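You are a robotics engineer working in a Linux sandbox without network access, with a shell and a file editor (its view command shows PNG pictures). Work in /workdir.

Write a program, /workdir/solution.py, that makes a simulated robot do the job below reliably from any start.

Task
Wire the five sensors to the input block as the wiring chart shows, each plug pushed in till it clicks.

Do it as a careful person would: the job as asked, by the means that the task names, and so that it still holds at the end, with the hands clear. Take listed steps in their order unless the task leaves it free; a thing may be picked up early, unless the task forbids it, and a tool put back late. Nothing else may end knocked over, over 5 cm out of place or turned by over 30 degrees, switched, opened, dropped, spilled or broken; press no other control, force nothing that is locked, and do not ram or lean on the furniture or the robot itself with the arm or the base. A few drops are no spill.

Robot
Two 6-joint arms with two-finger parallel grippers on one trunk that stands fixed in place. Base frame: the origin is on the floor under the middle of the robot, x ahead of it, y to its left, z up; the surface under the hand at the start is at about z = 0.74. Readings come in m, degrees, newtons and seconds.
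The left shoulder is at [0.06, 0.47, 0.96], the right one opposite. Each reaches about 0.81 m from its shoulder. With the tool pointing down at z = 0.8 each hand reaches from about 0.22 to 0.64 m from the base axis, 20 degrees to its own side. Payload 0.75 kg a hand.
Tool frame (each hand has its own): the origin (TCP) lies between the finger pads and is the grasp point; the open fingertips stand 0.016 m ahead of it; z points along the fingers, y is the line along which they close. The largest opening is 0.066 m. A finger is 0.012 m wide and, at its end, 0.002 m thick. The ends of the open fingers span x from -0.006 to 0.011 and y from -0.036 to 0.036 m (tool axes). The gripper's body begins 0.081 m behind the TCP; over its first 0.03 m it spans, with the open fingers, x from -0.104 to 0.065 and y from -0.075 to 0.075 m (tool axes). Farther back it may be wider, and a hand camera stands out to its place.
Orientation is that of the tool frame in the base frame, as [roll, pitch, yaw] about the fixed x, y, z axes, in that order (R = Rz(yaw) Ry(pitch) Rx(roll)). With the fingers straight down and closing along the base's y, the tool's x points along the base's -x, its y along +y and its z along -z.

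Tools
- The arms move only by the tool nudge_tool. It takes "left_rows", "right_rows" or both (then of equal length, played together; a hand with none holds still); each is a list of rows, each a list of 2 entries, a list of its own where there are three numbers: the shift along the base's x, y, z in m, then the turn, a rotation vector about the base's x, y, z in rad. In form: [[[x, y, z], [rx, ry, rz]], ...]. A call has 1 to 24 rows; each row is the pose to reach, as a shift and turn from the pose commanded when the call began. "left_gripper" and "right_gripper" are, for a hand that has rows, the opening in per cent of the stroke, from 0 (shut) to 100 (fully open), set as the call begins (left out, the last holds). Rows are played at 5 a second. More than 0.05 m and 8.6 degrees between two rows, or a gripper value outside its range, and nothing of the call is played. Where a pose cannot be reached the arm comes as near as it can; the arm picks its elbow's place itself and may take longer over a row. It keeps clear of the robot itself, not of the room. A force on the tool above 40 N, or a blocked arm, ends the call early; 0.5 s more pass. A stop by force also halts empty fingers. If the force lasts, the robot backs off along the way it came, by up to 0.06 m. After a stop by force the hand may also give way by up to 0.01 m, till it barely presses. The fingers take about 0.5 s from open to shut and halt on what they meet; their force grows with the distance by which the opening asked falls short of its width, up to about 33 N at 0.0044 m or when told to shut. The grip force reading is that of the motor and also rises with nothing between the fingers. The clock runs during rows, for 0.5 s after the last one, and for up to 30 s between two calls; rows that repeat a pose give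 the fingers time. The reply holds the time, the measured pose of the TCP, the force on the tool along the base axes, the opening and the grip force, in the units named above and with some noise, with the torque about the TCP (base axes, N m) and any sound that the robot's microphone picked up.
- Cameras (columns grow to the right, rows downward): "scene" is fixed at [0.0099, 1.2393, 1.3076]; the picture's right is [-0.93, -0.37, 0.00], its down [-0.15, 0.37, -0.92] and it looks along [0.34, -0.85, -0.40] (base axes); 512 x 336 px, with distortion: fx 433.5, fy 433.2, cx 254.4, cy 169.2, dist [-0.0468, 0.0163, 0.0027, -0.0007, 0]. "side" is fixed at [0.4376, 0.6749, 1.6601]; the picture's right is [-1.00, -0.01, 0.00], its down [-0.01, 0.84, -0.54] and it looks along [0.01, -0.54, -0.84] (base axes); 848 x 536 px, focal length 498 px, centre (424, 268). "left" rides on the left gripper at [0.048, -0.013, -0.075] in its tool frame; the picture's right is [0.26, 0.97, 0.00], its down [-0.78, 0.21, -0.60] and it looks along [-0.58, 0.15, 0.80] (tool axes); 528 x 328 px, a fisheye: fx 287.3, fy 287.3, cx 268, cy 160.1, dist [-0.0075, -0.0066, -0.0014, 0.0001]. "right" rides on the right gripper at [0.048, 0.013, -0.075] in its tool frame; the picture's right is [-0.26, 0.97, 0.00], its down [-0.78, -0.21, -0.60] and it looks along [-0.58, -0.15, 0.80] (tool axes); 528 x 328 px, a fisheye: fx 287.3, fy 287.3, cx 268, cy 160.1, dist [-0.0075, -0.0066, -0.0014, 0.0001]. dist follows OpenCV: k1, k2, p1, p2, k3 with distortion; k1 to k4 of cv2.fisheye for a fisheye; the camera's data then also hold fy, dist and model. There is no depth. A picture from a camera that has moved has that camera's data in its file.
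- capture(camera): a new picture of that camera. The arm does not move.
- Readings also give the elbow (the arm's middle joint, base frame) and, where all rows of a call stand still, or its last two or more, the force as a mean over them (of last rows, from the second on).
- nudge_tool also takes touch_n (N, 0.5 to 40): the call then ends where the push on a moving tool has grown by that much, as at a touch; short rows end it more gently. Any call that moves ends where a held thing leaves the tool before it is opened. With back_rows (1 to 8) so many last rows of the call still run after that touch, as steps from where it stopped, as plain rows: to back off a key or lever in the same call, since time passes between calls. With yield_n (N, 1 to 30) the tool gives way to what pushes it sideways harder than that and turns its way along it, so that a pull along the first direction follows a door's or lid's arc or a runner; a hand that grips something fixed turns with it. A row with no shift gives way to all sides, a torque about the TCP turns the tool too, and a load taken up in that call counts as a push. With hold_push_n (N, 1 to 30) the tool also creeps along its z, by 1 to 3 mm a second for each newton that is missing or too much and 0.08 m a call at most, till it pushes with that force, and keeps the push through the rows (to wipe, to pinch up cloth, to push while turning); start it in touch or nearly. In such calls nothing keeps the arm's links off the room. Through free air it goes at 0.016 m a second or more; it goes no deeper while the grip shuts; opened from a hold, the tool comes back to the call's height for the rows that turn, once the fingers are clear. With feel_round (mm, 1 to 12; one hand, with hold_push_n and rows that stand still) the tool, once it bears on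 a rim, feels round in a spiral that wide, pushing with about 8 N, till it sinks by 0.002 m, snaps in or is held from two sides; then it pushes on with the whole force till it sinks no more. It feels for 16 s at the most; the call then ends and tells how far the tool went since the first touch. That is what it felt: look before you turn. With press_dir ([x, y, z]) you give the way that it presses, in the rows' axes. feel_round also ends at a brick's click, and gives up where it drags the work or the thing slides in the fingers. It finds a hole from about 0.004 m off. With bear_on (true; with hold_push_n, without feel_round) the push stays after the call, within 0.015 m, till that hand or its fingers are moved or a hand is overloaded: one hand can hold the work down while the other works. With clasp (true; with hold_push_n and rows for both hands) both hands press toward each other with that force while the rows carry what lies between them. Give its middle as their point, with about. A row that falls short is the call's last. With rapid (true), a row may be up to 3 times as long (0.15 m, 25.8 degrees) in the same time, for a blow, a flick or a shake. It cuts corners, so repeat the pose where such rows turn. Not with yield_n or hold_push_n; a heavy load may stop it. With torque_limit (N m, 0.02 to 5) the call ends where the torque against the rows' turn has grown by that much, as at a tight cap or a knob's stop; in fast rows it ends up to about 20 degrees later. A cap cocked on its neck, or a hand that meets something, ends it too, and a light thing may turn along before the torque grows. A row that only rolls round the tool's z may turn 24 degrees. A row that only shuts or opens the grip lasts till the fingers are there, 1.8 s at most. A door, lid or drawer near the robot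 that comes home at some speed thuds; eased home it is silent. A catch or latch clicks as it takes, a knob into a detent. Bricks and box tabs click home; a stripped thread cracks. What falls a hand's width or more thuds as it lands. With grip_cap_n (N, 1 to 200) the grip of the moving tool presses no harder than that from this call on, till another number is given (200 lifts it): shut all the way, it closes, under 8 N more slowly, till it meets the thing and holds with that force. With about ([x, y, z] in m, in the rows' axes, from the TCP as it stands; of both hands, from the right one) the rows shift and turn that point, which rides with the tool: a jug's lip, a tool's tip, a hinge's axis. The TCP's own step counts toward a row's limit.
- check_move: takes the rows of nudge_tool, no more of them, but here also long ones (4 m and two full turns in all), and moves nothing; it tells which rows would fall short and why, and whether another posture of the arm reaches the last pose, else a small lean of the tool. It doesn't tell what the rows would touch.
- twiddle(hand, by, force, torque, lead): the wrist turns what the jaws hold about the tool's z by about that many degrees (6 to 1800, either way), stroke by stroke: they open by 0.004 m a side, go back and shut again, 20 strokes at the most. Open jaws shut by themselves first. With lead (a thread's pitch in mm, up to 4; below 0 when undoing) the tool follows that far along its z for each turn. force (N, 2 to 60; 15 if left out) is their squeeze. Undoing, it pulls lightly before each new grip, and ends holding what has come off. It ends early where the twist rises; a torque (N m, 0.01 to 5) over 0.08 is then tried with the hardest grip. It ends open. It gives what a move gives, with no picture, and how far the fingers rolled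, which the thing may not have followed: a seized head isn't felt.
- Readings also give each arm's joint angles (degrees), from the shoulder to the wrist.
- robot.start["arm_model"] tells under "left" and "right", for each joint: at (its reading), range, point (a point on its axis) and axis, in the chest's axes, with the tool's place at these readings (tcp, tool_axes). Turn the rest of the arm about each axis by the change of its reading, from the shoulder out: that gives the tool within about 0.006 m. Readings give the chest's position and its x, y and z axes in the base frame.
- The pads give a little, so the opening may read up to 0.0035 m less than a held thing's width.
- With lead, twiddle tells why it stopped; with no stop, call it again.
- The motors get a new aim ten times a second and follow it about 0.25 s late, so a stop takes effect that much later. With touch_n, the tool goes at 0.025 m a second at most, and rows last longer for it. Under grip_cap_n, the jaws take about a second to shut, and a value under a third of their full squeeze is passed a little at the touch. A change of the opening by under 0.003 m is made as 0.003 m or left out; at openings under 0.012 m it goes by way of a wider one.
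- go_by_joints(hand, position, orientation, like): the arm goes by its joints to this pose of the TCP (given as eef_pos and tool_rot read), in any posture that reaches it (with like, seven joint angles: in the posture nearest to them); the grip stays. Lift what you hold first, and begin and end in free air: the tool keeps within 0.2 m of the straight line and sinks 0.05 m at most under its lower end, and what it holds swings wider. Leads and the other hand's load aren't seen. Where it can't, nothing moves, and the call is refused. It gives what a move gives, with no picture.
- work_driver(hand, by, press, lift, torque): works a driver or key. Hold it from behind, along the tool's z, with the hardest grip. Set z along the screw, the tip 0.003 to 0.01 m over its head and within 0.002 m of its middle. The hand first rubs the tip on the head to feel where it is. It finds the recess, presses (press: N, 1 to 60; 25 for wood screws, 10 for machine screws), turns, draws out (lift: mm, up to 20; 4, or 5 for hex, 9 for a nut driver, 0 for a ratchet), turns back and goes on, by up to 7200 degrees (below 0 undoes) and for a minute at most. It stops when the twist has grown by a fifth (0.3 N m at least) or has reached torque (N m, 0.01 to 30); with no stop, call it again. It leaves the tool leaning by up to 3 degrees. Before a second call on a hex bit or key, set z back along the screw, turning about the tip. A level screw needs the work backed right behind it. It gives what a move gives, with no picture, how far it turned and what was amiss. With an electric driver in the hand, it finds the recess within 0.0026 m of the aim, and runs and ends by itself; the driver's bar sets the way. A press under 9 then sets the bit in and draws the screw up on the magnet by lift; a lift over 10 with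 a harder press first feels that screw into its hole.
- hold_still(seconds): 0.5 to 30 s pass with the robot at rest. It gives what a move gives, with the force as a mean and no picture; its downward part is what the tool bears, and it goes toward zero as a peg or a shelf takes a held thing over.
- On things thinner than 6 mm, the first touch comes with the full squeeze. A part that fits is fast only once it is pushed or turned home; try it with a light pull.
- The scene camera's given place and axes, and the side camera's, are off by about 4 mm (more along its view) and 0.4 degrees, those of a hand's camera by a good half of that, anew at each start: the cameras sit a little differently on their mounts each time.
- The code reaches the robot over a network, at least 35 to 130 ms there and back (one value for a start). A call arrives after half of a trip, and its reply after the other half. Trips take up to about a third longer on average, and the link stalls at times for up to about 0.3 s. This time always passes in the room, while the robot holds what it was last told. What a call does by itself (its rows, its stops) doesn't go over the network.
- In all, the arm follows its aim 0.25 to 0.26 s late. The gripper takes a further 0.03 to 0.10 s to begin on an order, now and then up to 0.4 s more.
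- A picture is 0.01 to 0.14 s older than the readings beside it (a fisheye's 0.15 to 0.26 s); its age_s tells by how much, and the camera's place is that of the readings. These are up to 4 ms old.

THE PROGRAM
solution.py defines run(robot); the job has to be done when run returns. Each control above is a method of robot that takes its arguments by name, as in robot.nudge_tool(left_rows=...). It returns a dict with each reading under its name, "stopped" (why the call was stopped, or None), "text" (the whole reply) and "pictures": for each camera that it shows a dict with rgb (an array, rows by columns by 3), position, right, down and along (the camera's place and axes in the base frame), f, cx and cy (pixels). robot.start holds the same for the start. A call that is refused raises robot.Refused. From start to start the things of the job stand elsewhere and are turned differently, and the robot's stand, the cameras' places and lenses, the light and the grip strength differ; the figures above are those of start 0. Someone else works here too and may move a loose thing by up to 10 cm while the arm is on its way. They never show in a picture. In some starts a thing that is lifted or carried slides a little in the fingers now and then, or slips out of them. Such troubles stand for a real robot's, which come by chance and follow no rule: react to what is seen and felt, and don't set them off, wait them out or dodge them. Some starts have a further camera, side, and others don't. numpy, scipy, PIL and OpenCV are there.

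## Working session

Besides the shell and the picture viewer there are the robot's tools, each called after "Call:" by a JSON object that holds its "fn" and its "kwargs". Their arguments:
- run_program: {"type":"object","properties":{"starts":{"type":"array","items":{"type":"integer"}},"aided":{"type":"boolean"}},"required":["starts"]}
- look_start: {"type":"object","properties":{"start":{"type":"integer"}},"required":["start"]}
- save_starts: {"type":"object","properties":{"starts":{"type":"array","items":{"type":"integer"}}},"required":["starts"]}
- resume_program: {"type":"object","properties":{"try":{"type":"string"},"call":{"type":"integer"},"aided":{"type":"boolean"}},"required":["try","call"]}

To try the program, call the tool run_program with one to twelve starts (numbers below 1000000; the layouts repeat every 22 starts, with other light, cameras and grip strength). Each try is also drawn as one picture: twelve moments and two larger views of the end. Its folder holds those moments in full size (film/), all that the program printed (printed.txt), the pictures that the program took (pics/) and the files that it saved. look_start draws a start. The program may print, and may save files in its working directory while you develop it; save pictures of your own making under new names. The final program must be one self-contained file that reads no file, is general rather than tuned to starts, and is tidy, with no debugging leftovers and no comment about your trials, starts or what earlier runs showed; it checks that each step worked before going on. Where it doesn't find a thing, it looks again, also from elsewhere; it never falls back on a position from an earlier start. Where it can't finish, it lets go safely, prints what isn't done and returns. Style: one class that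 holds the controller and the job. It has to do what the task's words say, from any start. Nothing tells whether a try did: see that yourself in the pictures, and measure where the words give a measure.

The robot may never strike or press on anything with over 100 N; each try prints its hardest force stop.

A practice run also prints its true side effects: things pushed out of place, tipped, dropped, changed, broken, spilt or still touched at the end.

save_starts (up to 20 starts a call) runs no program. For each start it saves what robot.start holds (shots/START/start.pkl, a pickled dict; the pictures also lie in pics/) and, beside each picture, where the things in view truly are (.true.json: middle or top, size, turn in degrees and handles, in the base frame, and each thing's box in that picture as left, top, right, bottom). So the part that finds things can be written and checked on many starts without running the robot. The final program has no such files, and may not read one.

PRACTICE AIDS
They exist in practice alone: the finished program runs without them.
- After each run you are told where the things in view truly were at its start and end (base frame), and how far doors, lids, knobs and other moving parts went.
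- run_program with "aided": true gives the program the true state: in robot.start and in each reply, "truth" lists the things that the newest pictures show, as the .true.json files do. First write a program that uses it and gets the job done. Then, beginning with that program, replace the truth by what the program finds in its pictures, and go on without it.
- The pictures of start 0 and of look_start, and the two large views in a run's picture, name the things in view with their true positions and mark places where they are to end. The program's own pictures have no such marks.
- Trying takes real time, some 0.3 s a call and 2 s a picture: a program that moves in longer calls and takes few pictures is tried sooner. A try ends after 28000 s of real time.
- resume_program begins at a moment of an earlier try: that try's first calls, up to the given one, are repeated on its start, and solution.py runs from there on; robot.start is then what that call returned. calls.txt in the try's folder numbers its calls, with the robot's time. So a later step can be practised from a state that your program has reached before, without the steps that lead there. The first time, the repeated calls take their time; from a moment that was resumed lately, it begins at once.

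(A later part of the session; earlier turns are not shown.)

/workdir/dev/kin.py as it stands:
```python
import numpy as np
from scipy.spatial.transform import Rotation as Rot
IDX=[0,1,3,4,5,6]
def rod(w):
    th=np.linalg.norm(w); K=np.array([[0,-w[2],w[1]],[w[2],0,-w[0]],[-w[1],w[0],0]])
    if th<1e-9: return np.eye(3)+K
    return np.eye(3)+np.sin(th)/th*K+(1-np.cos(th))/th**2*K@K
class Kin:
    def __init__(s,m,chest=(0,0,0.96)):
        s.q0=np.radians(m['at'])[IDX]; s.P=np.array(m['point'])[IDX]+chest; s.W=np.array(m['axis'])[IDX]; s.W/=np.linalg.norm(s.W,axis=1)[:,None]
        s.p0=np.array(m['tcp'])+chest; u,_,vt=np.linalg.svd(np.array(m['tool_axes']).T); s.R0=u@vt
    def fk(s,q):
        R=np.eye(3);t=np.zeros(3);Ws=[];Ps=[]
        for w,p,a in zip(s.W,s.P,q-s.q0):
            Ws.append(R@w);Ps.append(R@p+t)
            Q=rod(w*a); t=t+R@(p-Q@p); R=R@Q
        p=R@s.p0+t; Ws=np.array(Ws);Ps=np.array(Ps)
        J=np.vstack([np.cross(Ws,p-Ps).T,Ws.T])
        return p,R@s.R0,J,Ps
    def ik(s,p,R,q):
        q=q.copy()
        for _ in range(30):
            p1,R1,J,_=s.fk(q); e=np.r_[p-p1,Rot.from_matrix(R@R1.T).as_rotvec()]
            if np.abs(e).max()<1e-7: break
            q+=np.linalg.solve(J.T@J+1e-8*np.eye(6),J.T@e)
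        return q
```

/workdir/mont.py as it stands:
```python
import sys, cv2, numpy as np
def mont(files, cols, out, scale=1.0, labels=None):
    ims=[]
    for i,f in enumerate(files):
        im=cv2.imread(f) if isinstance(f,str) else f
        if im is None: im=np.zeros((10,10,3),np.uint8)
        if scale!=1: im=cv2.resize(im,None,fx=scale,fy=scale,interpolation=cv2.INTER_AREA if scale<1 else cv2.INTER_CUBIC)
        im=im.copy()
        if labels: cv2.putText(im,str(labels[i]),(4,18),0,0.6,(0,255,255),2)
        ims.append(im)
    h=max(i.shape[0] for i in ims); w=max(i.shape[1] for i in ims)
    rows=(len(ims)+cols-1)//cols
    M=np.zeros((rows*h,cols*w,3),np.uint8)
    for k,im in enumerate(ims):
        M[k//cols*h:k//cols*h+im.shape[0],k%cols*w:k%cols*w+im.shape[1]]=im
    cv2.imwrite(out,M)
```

View /workdir/v/a.png

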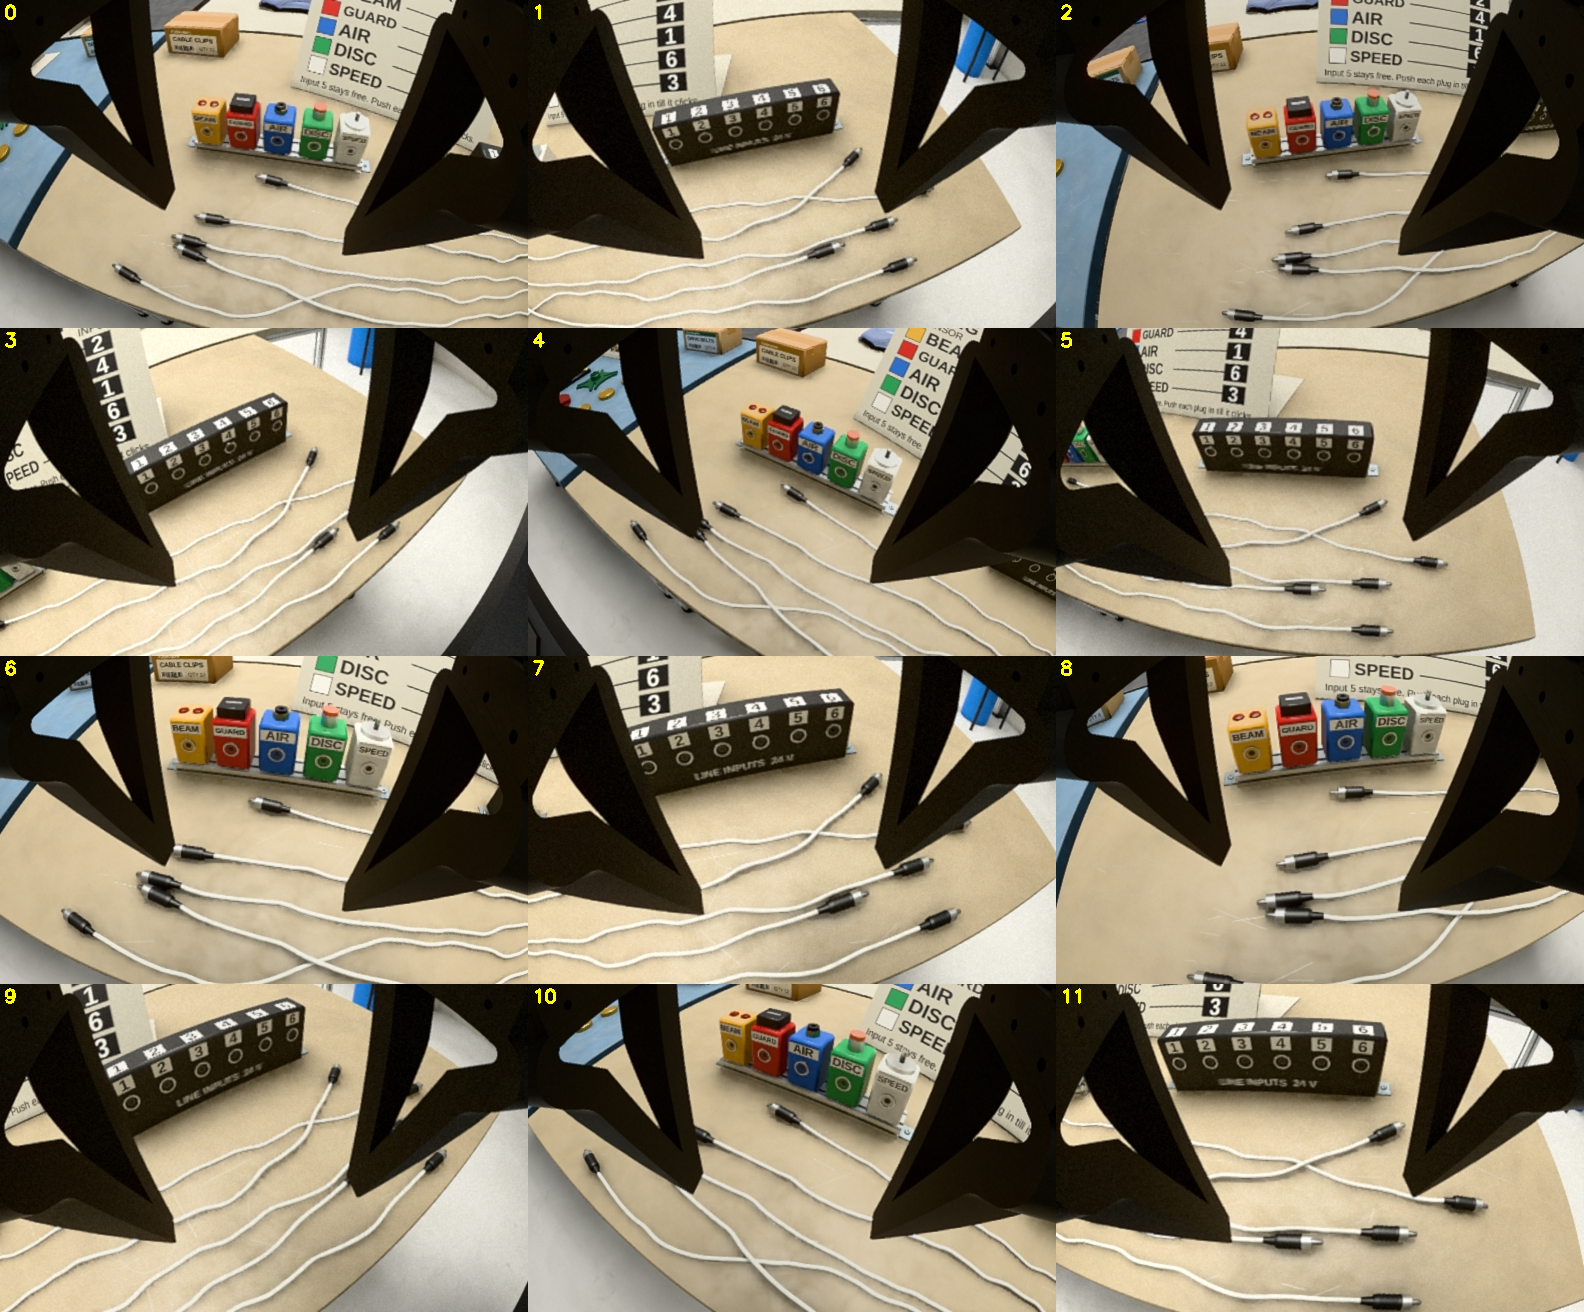

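```bash
cd /workdir; python - <<'E'
import pickle,numpy as np,json,glob,sys
sys.path.insert(0,'dev')
from kin import *
np.set_printoptions(precision=3,suppress=True,linewidth=200)
d=pickle.load(open('shots/0/start.pkl','rb'))
for h in ('left','right'): print(d['arm_model'][h])
for i in range(22):
    seen=None
    for f in glob.glob(f'shots/{i}/pics/*.true.json')+glob.glob(f'shots/{i}/*.true.json'):
        t=json.load(open(f)); t=t if isinstance(t,list) else t.get('things',t)
        for e in t:
            if 'chart' in e['name']: seen=e
    print(i,{k:v for k,v in seen.items() if k not in('name','box')} if seen else None)
for st in (0,2,3):
  D=pickle.load(open(f'runs/004_start{st}/log.pkl','rb'))
  for h in ('left','right'):
    K=Kin(D['model'][h]); X=[];Y=[]
    for m in D['moves'][:20]:
        r=m['r']; q=np.radians(r[h+'_joint angles'])[IDX]; p,R,J,_=K.fk(q)
        qc=K.ik(*m['cmd'][h],q)
        if np.abs(qc-q).max()>0.06: continue
        X.append(J.T@np.r_[r[h+'_ft_force'],r[h+'_moment']]); Y.append(np.degrees(qc-q))
    X=np.array(X);Y=np.array(Y)
    fit=[np.polyfit(X[:,j],Y[:,j],1) for j in range(6)]
    print(st,h,len(X),'slope',np.array([f[0] for f in fit]),'off',np.array([f[1] for f in fit]),'res',np.array([np.std(Y[:,j]-np.polyval(fit[j],X[:,j])) for j in range(6)]),'tau',np.abs(X).mean(0))
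E
```

```text
{'at': [39.58, 3.21, 0.0, 84.0, 0.02, 93.58, 39.42], 'range': [[-175.0, 175.0], [-104.0, 70.0], [0.0, 0.0], [2.0, 178.0], [-175.0, 175.0], [-105.0, 126.0], [-175.0, 175.0]], 'point': [[0.06, 0.47, -0.048], [0.06, 0.47, 0.0], [0.06, 0.47, 0.0], [0.1188, 0.4214, 0.2962], [0.2728, 0.2941, 0.3059], [0.3497, 0.2305, 0.3108], [0.3486, 0.2314, 0.206]], 'axis': [[0.0, 0.0, -1.0], [0.6372, 0.7707, 0.0], [0.0, 0.0, 0.0], [0.6372, 0.7707, 0.0], [-0.7698, 0.6364, -0.0486], [0.6372, 0.7707, -0.0003], [0.0109, -0.0086, 0.9999]], 'slides': [False, False, False, False, False, False, False], 'tcp': [0.3476, 0.2322, 0.111], 'tool_axes': [[-0.9999, 0.002, 0.0101], [0.0021, 1.0, 0.0086], [-0.0101, 0.0086, -0.9999]]}
{'at': [54.21, 27.25, 0.0, 59.28, 0.07, 94.4, 53.81], 'range': [[-175.0, 175.0], [-104.0, 70.0], [0.0, 0.0], [2.0, 178.0], [-175.0, 175.0], [-105.0, 126.0], [-175.0, 175.0]], 'point': [[0.06, -0.47, -0.0481], [0.06, -0.47, 0.0], [0.06, -0.47, 0.0], [0.1713, -0.3156, 0.2394], [0.2881, -0.1537, 0.2515], [0.3464, -0.0727, 0.2576], [0.3453, -0.074, 0.1529]], 'axis': [[0.0, 0.0, 1.0], [-0.8112, 0.5848, 0.0], [0.0, 0.0, 0.0], [-0.8112, 0.5848, 0.0], [0.5838, 0.8097, 0.0605], [-0.8112, 0.5848, 0.0012], [-0.0104, -0.0124, -0.9999]], 'slides': [False, False, False, False, False, False, False], 'tcp': [0.3444, -0.0752, 0.0579], 'tool_axes': [[-0.9999, -0.0062, 0.0097], [-0.0063, 0.9999, -0.0124], [-0.0096, -0.0124, -0.9999]]}
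0 None
1 {'centre': [0.658, 0.099, 0.873], 'size': [0.42, 0.193, 0.265], 'yaw': -88.0, 'tilt': 0, 'foot_top_z': [0.74, 1.005]}
2 {'centre': [0.728, 0.125, 0.873], 'size': [0.42, 0.193, 0.265], 'yaw': -78.0, 'tilt': 0, 'foot_top_z': [0.74, 1.005]}
3 None
4 None
5 {'centre': [0.671, -0.004, 0.873], 'size': [0.42, 0.193, 0.265], 'yaw': -78.0, 'tilt': 0, 'foot_top_z': [0.74, 1.005]}
6 {'centre': [0.665, 0.094, 0.873], 'size': [0.42, 0.193, 0.265], 'yaw': -92.0, 'tilt': 0, 'foot_top_z': [0.74, 1.005]}
7 None
8 None
9 {'centre': [0.686, -0.148, 0.873], 'size': [0.42, 0.193, 0.265], 'yaw': -74.0, 'tilt': 0, 'foot_top_z': [0.74, 1.005]}
10 None
11 None
12 None
13 {'centre': [0.752, 0.088, 0.873], 'size': [0.42, 0.193, 0.265], 'yaw': -91.0, 'tilt': 0, 'foot_top_z': [0.74, 1.005]}
14 None
15 None
16 None
17 {'centre': [0.748, 0.056, 0.873], 'size': [0.42, 0.193, 0.265], 'yaw': -109.0, 'tilt': 0, 'foot_top_z': [0.74, 1.005]}
18 None
19 {'centre': [0.723, 0.043, 0.873], 'size': [0.42, 0.193, 0.265], 'yaw': -89.0, 'tilt': 0, 'foot_top_z': [0.74, 1.005]}
20 None
21 None
0 left 11 slope [  0.661  -0.707  -0.299  -0.272   0.425 -13.936] off [ 0.081  0.365 -0.44  -0.495 -0.189  0.458] res [0.438 0.53  0.288 0.848 0.255 0.8  ] tau [0.16  0.36  1.625 0.107 0.812 0.042]
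0 right 10 slope [ 0.291  0.768 -0.333  2.319  0.287 -4.312] off [ 0.242 -0.006 -0.622 -0.104  0.032  0.23 ] res [0.207 0.741 0.676 0.301 0.592 0.238] tau [0.36  0.565 2.657 0.09  1.824 0.017]
2 left 16 slope [ 0.023 -0.227 -0.233 -0.153  0.269 -9.633] off [-0.019  0.341 -0.505 -0.121  0.008  0.198] res [0.424 0.535 0.497 0.904 0.422 0.654] tau [0.242 0.524 2.004 0.111 0.959 0.035]
2 right 20 slope [ 0.033  0.296 -0.289  2.11   0.203 -1.559] off [ 0.045  0.331 -0.676 -0.152  0.215  0.286] res [0.218 0.768 0.71  0.768 0.502 0.605] tau [0.469 0.727 2.527 0.143 1.65  0.032]
3 left 15 slope [ 0.973 -0.117 -0.364  1.763  0.68  -8.93 ] off [ 0.547  0.945 -0.685 -0.931 -0.359  1.172] res [0.323 0.737 0.583 0.95  0.681 1.039] tau [0.157 0.528 1.972 0.12  0.92  0.032]
3 right 20 slope [ 0.123  0.257 -0.324  1.416  0.212  0.013] off [-0.022  0.463 -1.287  0.258  0.475 -0.118] res [0.197 0.677 0.516 0.599 0.482 0.538] tau [0.45  0.708 2.415 0.129 1.5   0.042]
```

```bash
cd /workdir; python - <<'E'
import pickle,numpy as np,json,glob,sys
sys.path.insert(0,'dev')
from kin import *
np.set_printoptions(precision=2,suppress=True,linewidth=200)
for st in (2,):
  D=pickle.load(open(f'runs/004_start{st}/log.pkl','rb'))
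  for h in ('right',):
    K=Kin(D['model'][h]); qp=K.q0
    for m in D['moves'][:25]:
        r=m['r']; q=np.radians(r[h+'_joint angles'])[IDX]; p,R,J,_=K.fk(q)
        qc=K.ik(*m['cmd'][h],q)
        print(np.degrees(q-qp).round(0),np.degrees(qc-q),np.array(r[h+'_ft_force']),np.array(r[h+'_moment']),J.T@np.r_[r[h+'_ft_force'],r[h+'_moment']]); qp=q
E
cat runs/006_start0/printed.txt | head -60
```

```text
[-1. -9. 12. -0. -3. -0.] [-0.23 -1.03  0.77  0.03 -0.51 -0.38] [7.2 8.7 2. ] [-0.19  0.07  0.  ] [-0.34 -0.32 -2.91 -0.2  -2.05  0.  ]
[  5.  15. -25.  -0.   9.  25.] [ 0.02  0.94 -1.55  0.44  0.92  0.18] [ -7.3 -11.1  -4.4] [ 0.18 -0.07 -0.01] [0.25 1.57 3.36 0.14 2.47 0.01]
[-12. -28.  43.   1. -15. -52.] [ 0.33 -0.16 -0.19 -0.58 -0.1   0.08] [5.5 6.8 1.7] [-0.19  0.07  0.02] [ 0.26 -0.16 -2.5   0.06 -1.55 -0.02]
[  4.  19.  -9.  -0. -10.  24.] [ 0.15  1.04 -1.12 -0.27  0.01  0.39] [-4.6 -5.6 -0.8] [-0.1   0.18 -0.01] [0.01 0.98 2.58 0.08 1.64 0.01]
[  6.  15. -25.  -1.  10.  25.] [-0.    0.25 -0.32  0.34  0.19  0.34] [ -8.  -10.4  -1.8] [ 0.11 -0.12  0.  ] [0.46 1.59 3.58 0.14 2.46 0.  ]
[-12. -23.  40.   1. -16. -53.] [ 0.22 -0.92  0.66 -0.88 -0.39  0.66] [ 6.2  5.7 -1.3] [-0.18  0.12  0.01] [-0.09  0.22 -2.22 -0.07 -1.47 -0.01]
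[  5.  15. -17.  -9.  -5.  28.] [ 0.26  1.02 -1.62 -0.4   0.77  0.66] [-6.  -6.2  1.2] [-0.11  0.14 -0.02] [-0.04  0.42  2.56  0.16  1.85  0.  ]
[  6.  17. -31.  -2.  18.  25.] [-0.14  1.01 -1.86  0.29  0.86 -0.04] [ -7.7 -10.9   0. ] [ 0.18 -0.04  0.06] [-0.39  1.16  3.14  0.14  2.48 -0.03]
[-15. -26.  48.   7. -28. -54.] [ 0.14 -0.55 -0.33 -1.24  0.13  0.85] [ 7.3  6.5 -2.8] [-0.18  0.14  0.  ] [ 0.2   0.47 -2.47 -0.03 -1.62 -0.02]
[ 15.  10.  -2. -29. -10.  56.] [-0.05  1.19 -1.36 -0.11  0.31  0.51] [-4.6 -5.6  3.3] [-0.07  0.09 -0.11] [-0.31 -0.39  1.89  0.31  1.33  0.07]
[  6.  16. -31.   4.  24.  15.] [ 0.13  1.47 -2.45  0.57  1.24  0.11] [ -5.3 -10.3   1. ] [ 0.14 -0.12  0.12] [-1.02  1.09  3.08  0.2   2.08 -0.03]
[-17. -26.  51.  -2. -44. -42.] [ 0.23  0.03 -0.26 -1.94 -0.08  1.88] [ 4.2  5.4 -4.6] [-0.17  0.05  0.03] [ 0.64  1.09 -1.41 -0.1  -0.83 -0.09]
[  3.  16. -34.   9.  25.   9.] [ 0.21  1.01 -1.65 -0.08  1.1   0.64] [-4.5 -6.4  1.3] [ 0.06 -0.13  0.11] [-0.79  0.4   2.19 -0.08  1.34 -0.08]
[  7.  18. -36.  -0.  26.  20.] [-0.06  1.16 -2.18  0.62  0.95  0.16] [ -9.4 -13.    0.5] [ 0.16 -0.12  0.1 ] [-0.88  2.05  3.89  0.24  2.95 -0.03]
[-16. -28.  56.  10. -41. -53.] [ 0.24 -0.09 -1.03 -1.31  0.41  1.14] [ 6.3  5.3 -4.6] [-0.15  0.13  0.02] [ 0.31  1.07 -1.74 -0.06 -1.09 -0.05]
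[ 27.  -3.   7. -50.  12.  84.] [ 0.3   1.49 -1.85  0.9   0.82 -0.11] [-3.1 -5.9  1.7] [0.17 0.13 0.12] [-0.52  0.03  1.93  0.49  0.75  0.02]
[  5.  18. -35.  16.  26.  -1.] [-0.07  1.65 -2.73  1.41  1.21 -0.44] [-1.6 -9.1  1.8] [ 0.05 -0.05  0.11] [-1.91  0.23  2.2   0.1   1.77 -0.04]
[-16. -29.  57. -53. -47.  15.] [-0.   -0.22  0.21 -0.16  0.51  0.84] [ 2.5  5.5 -2.9] [-0.05 -0.15 -0.15] [ 0.77  0.31 -1.7  -0.21 -0.32  0.05]
[-19.   3. -38.  97.  46. -45.] [-0.44  0.67 -0.47  0.74 -0.09 -0.6 ] [-7.1 -4.8 -0.3] [ 0.03 -0.2   0.03] [ 0.08  0.44  2.63 -0.06  1.53 -0.03]
[ 0.  0. -0. -0.  1. 45.] [-0.43  0.46 -0.16  1.23 -0.92 -0.69] [-6.8 -4.6 -0.7] [ 0.09 -0.2   0.06] [ 0.1   0.56  2.58 -0.02  1.42 -0.05]
[  0.   7.   4.   0. -12.   0.] [-0.43  0.72  0.36  1.23 -1.39 -1.1 ] [ 0.  -0.6  3.4] [-0.11  0.15  0.02] [-0.2  -1.26 -0.52 -0.1   0.26 -0.02]
[ 10.   4.  -3. -15.  15.  17.] [-0.56  0.34  0.02  0.98 -1.21 -0.46] [-5.8 -6.3  1.5] [ 0.17 -0.05  0.  ] [-0.56  0.4   2.64  0.21  1.56  0.02]
[ -6.  10. -15.  -1.   3.  -6.] [-0.69  0.71 -0.9   1.01 -0.51 -0.78] [-7.1 -6.   1.6] [ 0.17 -0.1   0.01] [-0.54  0.54  2.65  0.24  1.68  0.03]
[-10. -28.  15.  30.  -7. -21.] [-0.96 -0.68  0.85  1.85 -1.13 -1.97] [ 9.   3.9 -0.1] [-0.11  0.02  0.04] [-0.82 -0.   -2.72 -0.17 -1.88 -0.03]
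[  0.  15. -24.  -2.  31. -85.] [ 0.36  0.5  -0.3  -0.38 -0.12 -0.35] [-8.3 -4.6 -2.1] [ 0.13 -0.08 -0.03] [ 0.37  0.85  2.64 -0.03  1.55 -0.02]
[0.527, -0.1311, 0.7992] [180.0, 19.6, -179.0] [-6.4, -4.8, 0.4] 0.0125 None ['time: 17.3'] {}
   plug [0.529, -0.13, 0.787] 74.0 90 [0.78, 0.794]
[0.548, -0.127, 0.8005] [-179.8, 18.3, -178.6] [0.9, 1.2, 3.7] 0.0126 stopped in row 4 (right hand): it sank and bears again, or is held from two sides; the commanded pose is now the measured one ['time: 22.6', 'the right tool went since the first touch: [0.0065, 0.0001, -0.0013]', 'heard: snap', 'stopped in row 4 (right hand): it sank and bears again, or is held from two sides; the commanded pose is now the measured one'] {'the right tool went since the first touch': [0.0065, 0.0001, -0.0013], 'heard': 'snap'}
   plug [0.55, -0.126, 0.789] -162.0 92 [0.781, 0.797]
[0.5507, -0.1265, 0.7999] [-179.0, 16.5, -179.2] [9.1, 7.2, 3.2] 0.0126 stopped in row 4 (right hand): the force on the tool passed its limit at 40 N (the readings are from after the stop); the commanded pose is now the measured one ['time: 24.2', 'stops so far: 1, the hardest at 40 N', 'stopped in row 4 (right hand): the force on the tool passed its limit at 40 N (the readings are from after the stop); the commanded pose is now the measured one'] {'stops so far': '1, the hardest at 40 N'}
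   plug [0.55, -0.125, 0.789] -156.0 92 [0.781, 0.797]
[0.5506, -0.1266, 0.7998] [-179.0, 16.5, -179.2] [4.7, 4.1, 0.0] 0.0326 None ['time: 26.8', 'stops so far: 1, the hardest at 40 N'] {'stops so far': '1, the hardest at 40 N'}
   plug [0.55, -0.125, 0.789] -156.0 92 [0.781, 0.797]
[0.5302, -0.1292, 0.8286] [-178.3, 15.7, -179.3] [12.3, 8.7, -5.7] 0.0326 None ['time: 28.4', 'stops so far: 1, the hardest at 40 N'] {'stops so far': '1, the hardest at 40 N'}
   plug [0.55, -0.125, 0.789] -156.0 92 [0.781, 0.797]
```

```bash
cd /workdir; ls shots/1 shots/1/pics; python - <<'E'
import cv2,glob,os
from mont import mont
ims=[];lab=[]
for i in range(22):
    for j in (i,i+22):
        f=glob.glob(f'shots/{j}/pics/*side.png')
        if f: ims.append(cv2.imread(f[0])[60:520,60:620]); lab.append(j); break
print(lab)
mont(ims,4,'v/a.png',0.7,lab)
E
```

```text
shots/1:
pics
start.pkl

shots/1/pics:
000_left.json
000_left.png
000_left.true.json
000_right.json
000_right.png
000_right.true.json
000_scene.json
000_scene.png
000_scene.true.json
000_side.json
000_side.png
000_side.true.json
[0, 1, 2, 3, 4, 5, 6, 7, 8, 9, 10, 11, 12, 13, 14, 15, 16, 17, 18, 19, 20, 21]
```

View /workdir/v/a.png

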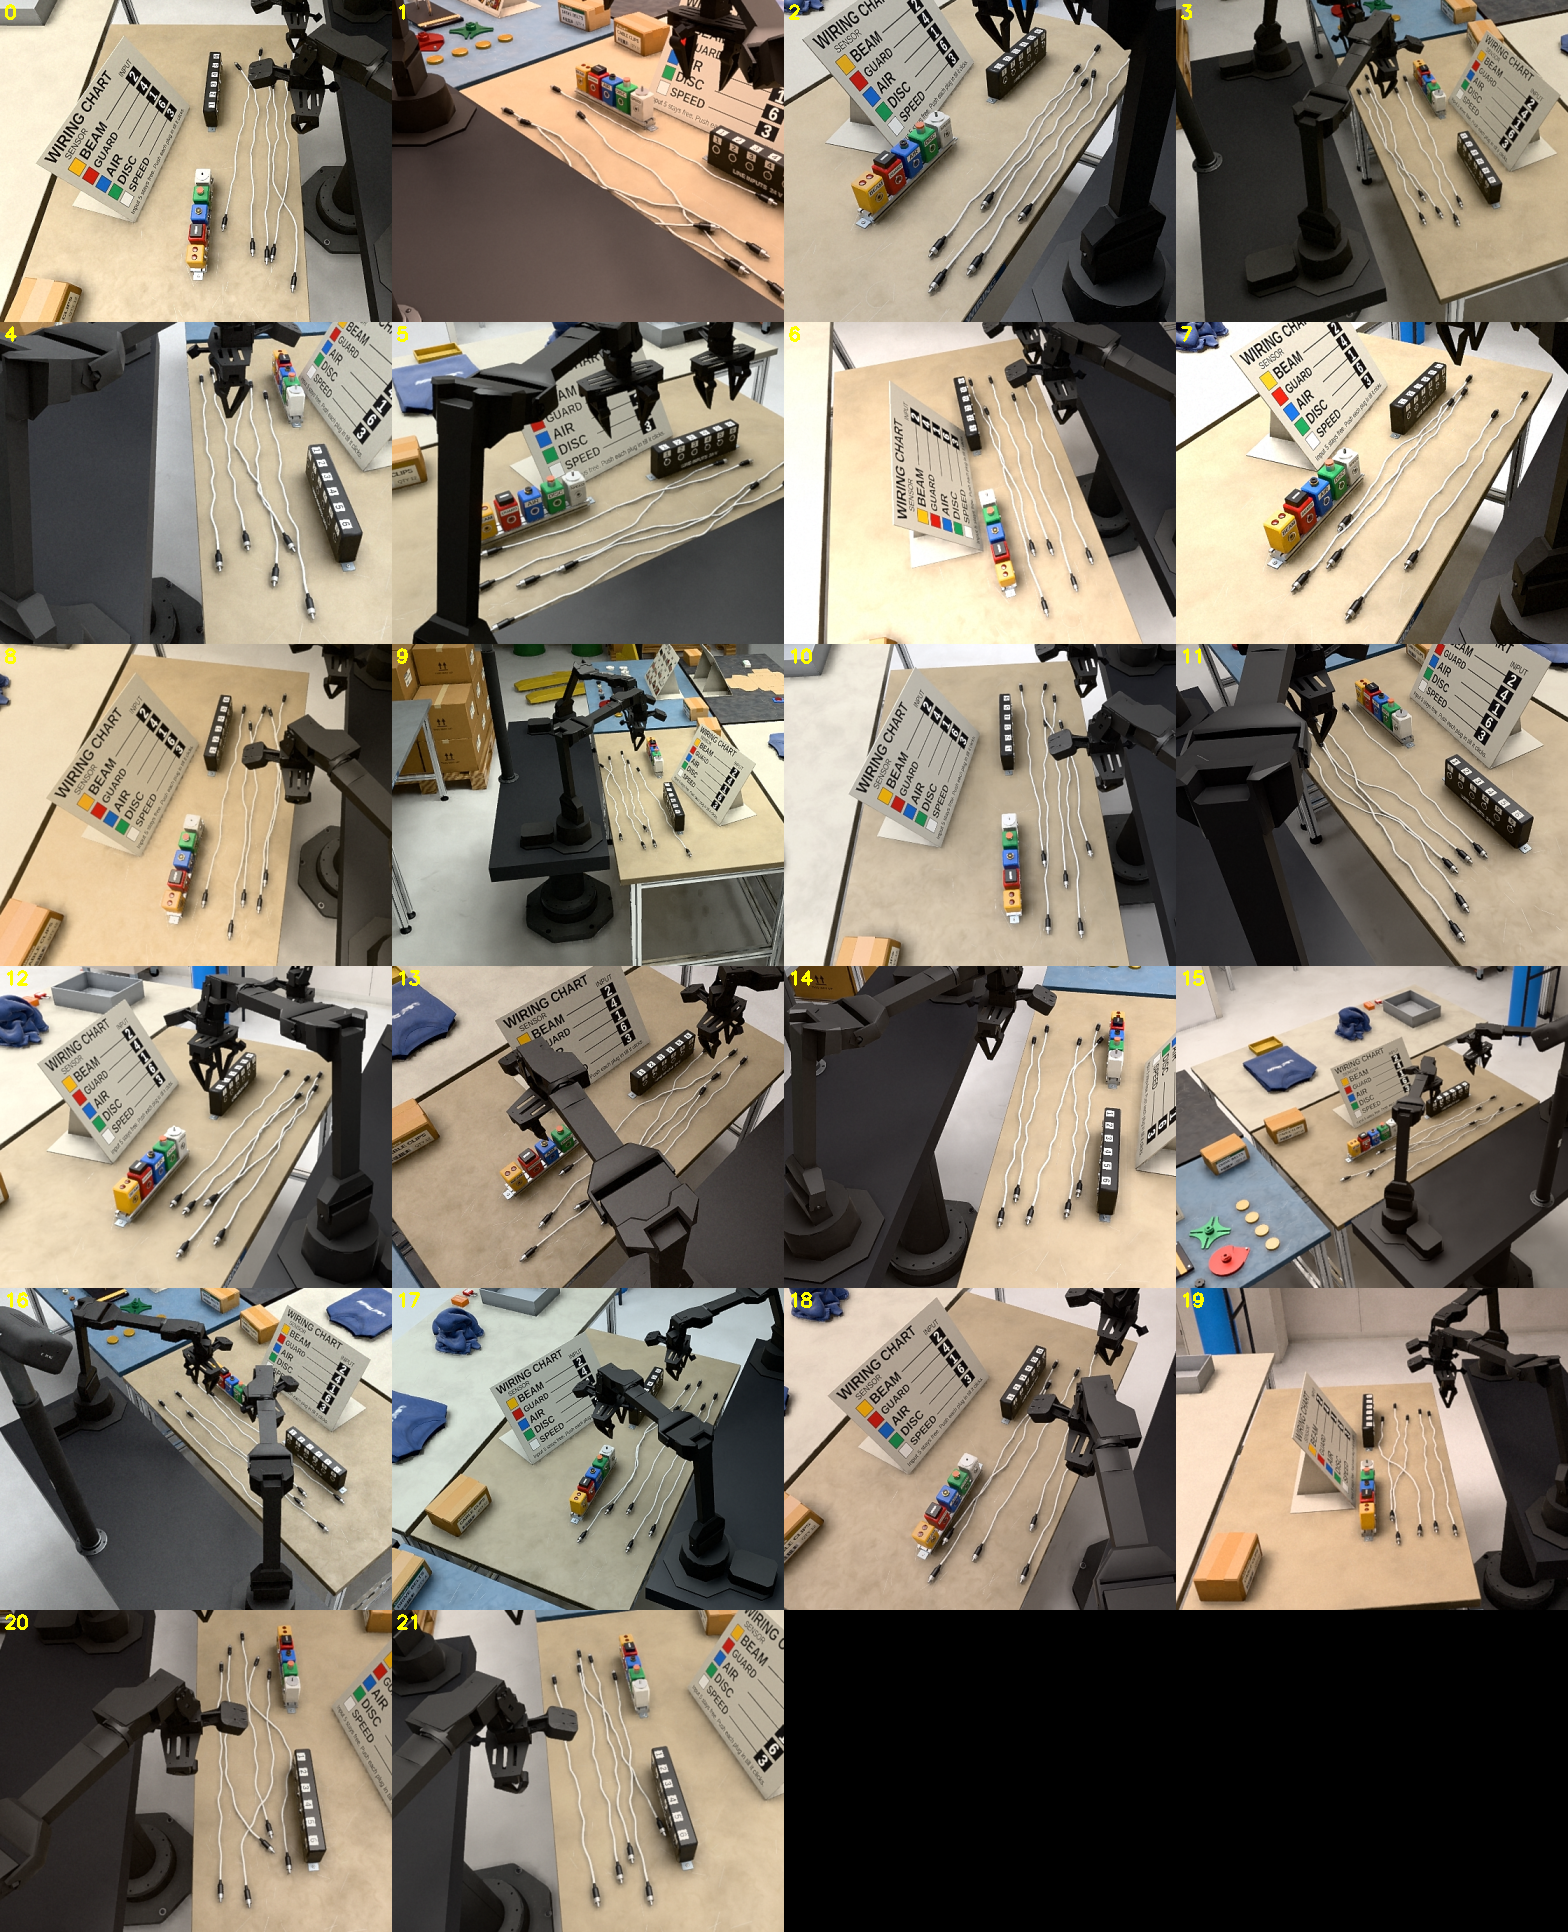

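```bash
cd /workdir; df -h . | tail -1; ls runs/006_start0 runs/006_start0/pics | head -30; cat runs/006_start0/calls.txt | head -20; python - <<'E'
import pickle,numpy as np
for i in range(0,40,3):
    d=pickle.load(open(f'shots/{i}/start.pkl','rb')); print(d['chest position'],d['chest axes'][0],d['left_eef_pos'],d['right_eef_pos'],d['left_tool_rot'], d['arm_model']['left']['point'][1], list(d['pictures']))
print({k:v for k,v in d['pictures']['left'].items() if k!='rgb'})
print(list(d))
E
```

```text
/dev/vda        252G  1.9G   80G   3% /
runs/006_start0:
calls.txt
film
film.png
log.pkl
pics
printed.txt
solution.py

runs/006_start0/pics:
021_right.json
021_right.png
022_left.json
022_left.png
025_right.json
025_right.png
026_left.json
026_left.png
028_right.json
028_right.png
029_left.json
029_left.png
031_right.json
031_right.png
032_left.json
032_left.png
035_right.json
035_right.png
036_left.json
036_left.png
1 3.4 s nudge_tool
2 3.5 s capture
3 4.9 s nudge_tool
4 5.0 s capture
5 6.2 s nudge_tool
6 6.3 s capture
7 8.1 s nudge_tool
8 8.2 s capture
9 9.6 s nudge_tool
10 9.6 s capture
11 13.0 s nudge_tool
12 13.1 s capture
13 14.9 s nudge_tool
14 15.0 s capture
15 15.1 s capture
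16 16.3 s nudge_tool
17 17.3 s nudge_tool
18 17.4 s capture
19 17.5 s capture
20 22.6 s nudge_tool
[-0.0001, -0.0, 0.9599] [1.0, 0.0004, 0.0] [0.3475, 0.2324, 1.071] [0.3444, -0.0752, 1.0181] [179.5, -0.6, 179.9] [0.06, 0.47, 0.0] ['scene', 'right', 'left', 'side']
[-0.0002, 0.0001, 0.9601] [1.0, 0.0, 0.0] [0.2831, 0.0518, 1.0624] [0.3114, -0.1671, 1.1067] [179.2, -0.6, 179.7] [0.06, 0.47, 0.0] ['scene', 'right', 'left', 'side']
[0.0001, 0.0001, 0.96] [1.0, 0.0004, 0.0] [0.3253, 0.1365, 1.0518] [0.3259, -0.1345, 0.9863] [179.3, -0.7, 179.8] [0.06, 0.47, 0.0] ['scene', 'right', 'left', 'side']
[-0.0, -0.0, 0.9599] [1.0, 0.0004, 0.0] [0.3471, 0.0609, 1.0226] [0.3239, -0.2643, 1.0993] [179.1, -0.6, 179.8] [0.06, 0.47, 0.0] ['scene', 'right', 'left', 'side']
[0.0, 0.0, 0.9599] [1.0, 0.0, 0.0] [0.397, 0.2743, 1.0249] [0.3362, -0.1035, 0.9856] [179.5, -0.7, 179.8] [0.06, 0.47, 0.0] ['scene', 'right', 'left', 'side']
[0.0001, 0.0, 0.96] [1.0, 0.0, 0.0] [0.3368, 0.1053, 1.0242] [0.3577, -0.2139, 1.043] [179.2, -0.6, 179.8] [0.06, 0.47, 0.0] ['scene', 'right', 'left', 'side']
[0.0, 0.0002, 0.9598] [1.0, 0.0, 0.0] [0.276, 0.0856, 1.0558] [0.3136, -0.1626, 1.1059] [179.4, -0.5, 179.7] [0.06, 0.47, 0.0] ['scene', 'right', 'left', 'side']
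[-0.0002, -0.0, 0.9602] [1.0, 0.0, 0.0] [0.374, 0.3111, 1.0753] [0.3471, -0.0561, 0.9851] [179.5, -0.6, 180.0] [0.06, 0.47, 0.0] ['scene', 'right', 'left', 'side']
[-0.0001, 0.0, 0.9599] [1.0, 0.0, 0.0] [0.3461, 0.234, 1.0517] [0.3421, -0.0827, 0.9851] [179.5, -0.7, 179.9] [0.06, 0.47, 0.0] ['scene', 'right', 'left', 'side']
[0.0002, 0.0001, 0.9601] [1.0, 0.0004, 0.0] [0.2789, 0.0741, 1.0682] [0.3545, -0.2209, 1.0304] [179.2, -0.4, 179.8] [0.06, 0.47, 0.0] ['scene', 'right', 'left', 'side']
[-0.0001, -0.0001, 0.9601] [1.0, 0.0, 0.0] [0.3744, 0.1826, 0.9863] [0.3301, -0.1234, 1.0468] [179.5, -0.8, 179.8] [0.06, 0.47, 0.0] ['scene', 'right', 'left', 'side']
[0.0001, 0.0001, 0.9602] [1.0, 0.0, 0.0] [0.3409, 0.091, 1.0081] [0.3161, -0.1573, 1.0429] [179.2, -0.5, 179.8] [0.06, 0.47, 0.0] ['scene', 'right', 'left', 'side']
[-0.0001, 0.0, 0.9601] [1.0, 0.0, 0.0] [0.3579, 0.2148, 1.0635] [0.3243, -0.1391, 1.0569] [179.4, -0.7, 179.9] [0.06, 0.47, 0.0] ['scene', 'right', 'left', 'side']
[-0.0, 0.0, 0.96] [1.0, 0.0, 0.0] [0.296, 0.1933, 1.1118] [0.3355, -0.1081, 1.0264] [179.5, -0.6, 179.9] [0.06, 0.47, 0.0] ['scene', 'right', 'left', 'side']
{'position': array([0.2489, 0.1797, 1.188 ]), 'right': array([-0.2535,  0.9673,  0.0103]), 'down': array([0.7825, 0.1988, 0.59  ]), 'along': array([ 0.5687,  0.1577, -0.8073]), 'f': 287.3, 'cx': 268.0, 'cy': 160.1, 'fy': 287.3, 'dist': array([-0.0075, -0.0066, -0.0014,  0.0001]), 'model': 'fisheye', 'age_s': 0.175}
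['stopped', 'text', 'time', 'left_eef_pos', 'left_tool_rot', 'left_ft_force', 'left_moment', 'left_finger_gap', 'left_grip_force', 'left_joint angles', 'left_elbow', 'right_eef_pos', 'right_tool_rot', 'right_ft_force', 'right_moment', 'right_finger_gap', 'right_grip_force', 'right_joint angles', 'right_elbow', 'chest position', 'chest axes', 'pictures', 'arm_model']
```

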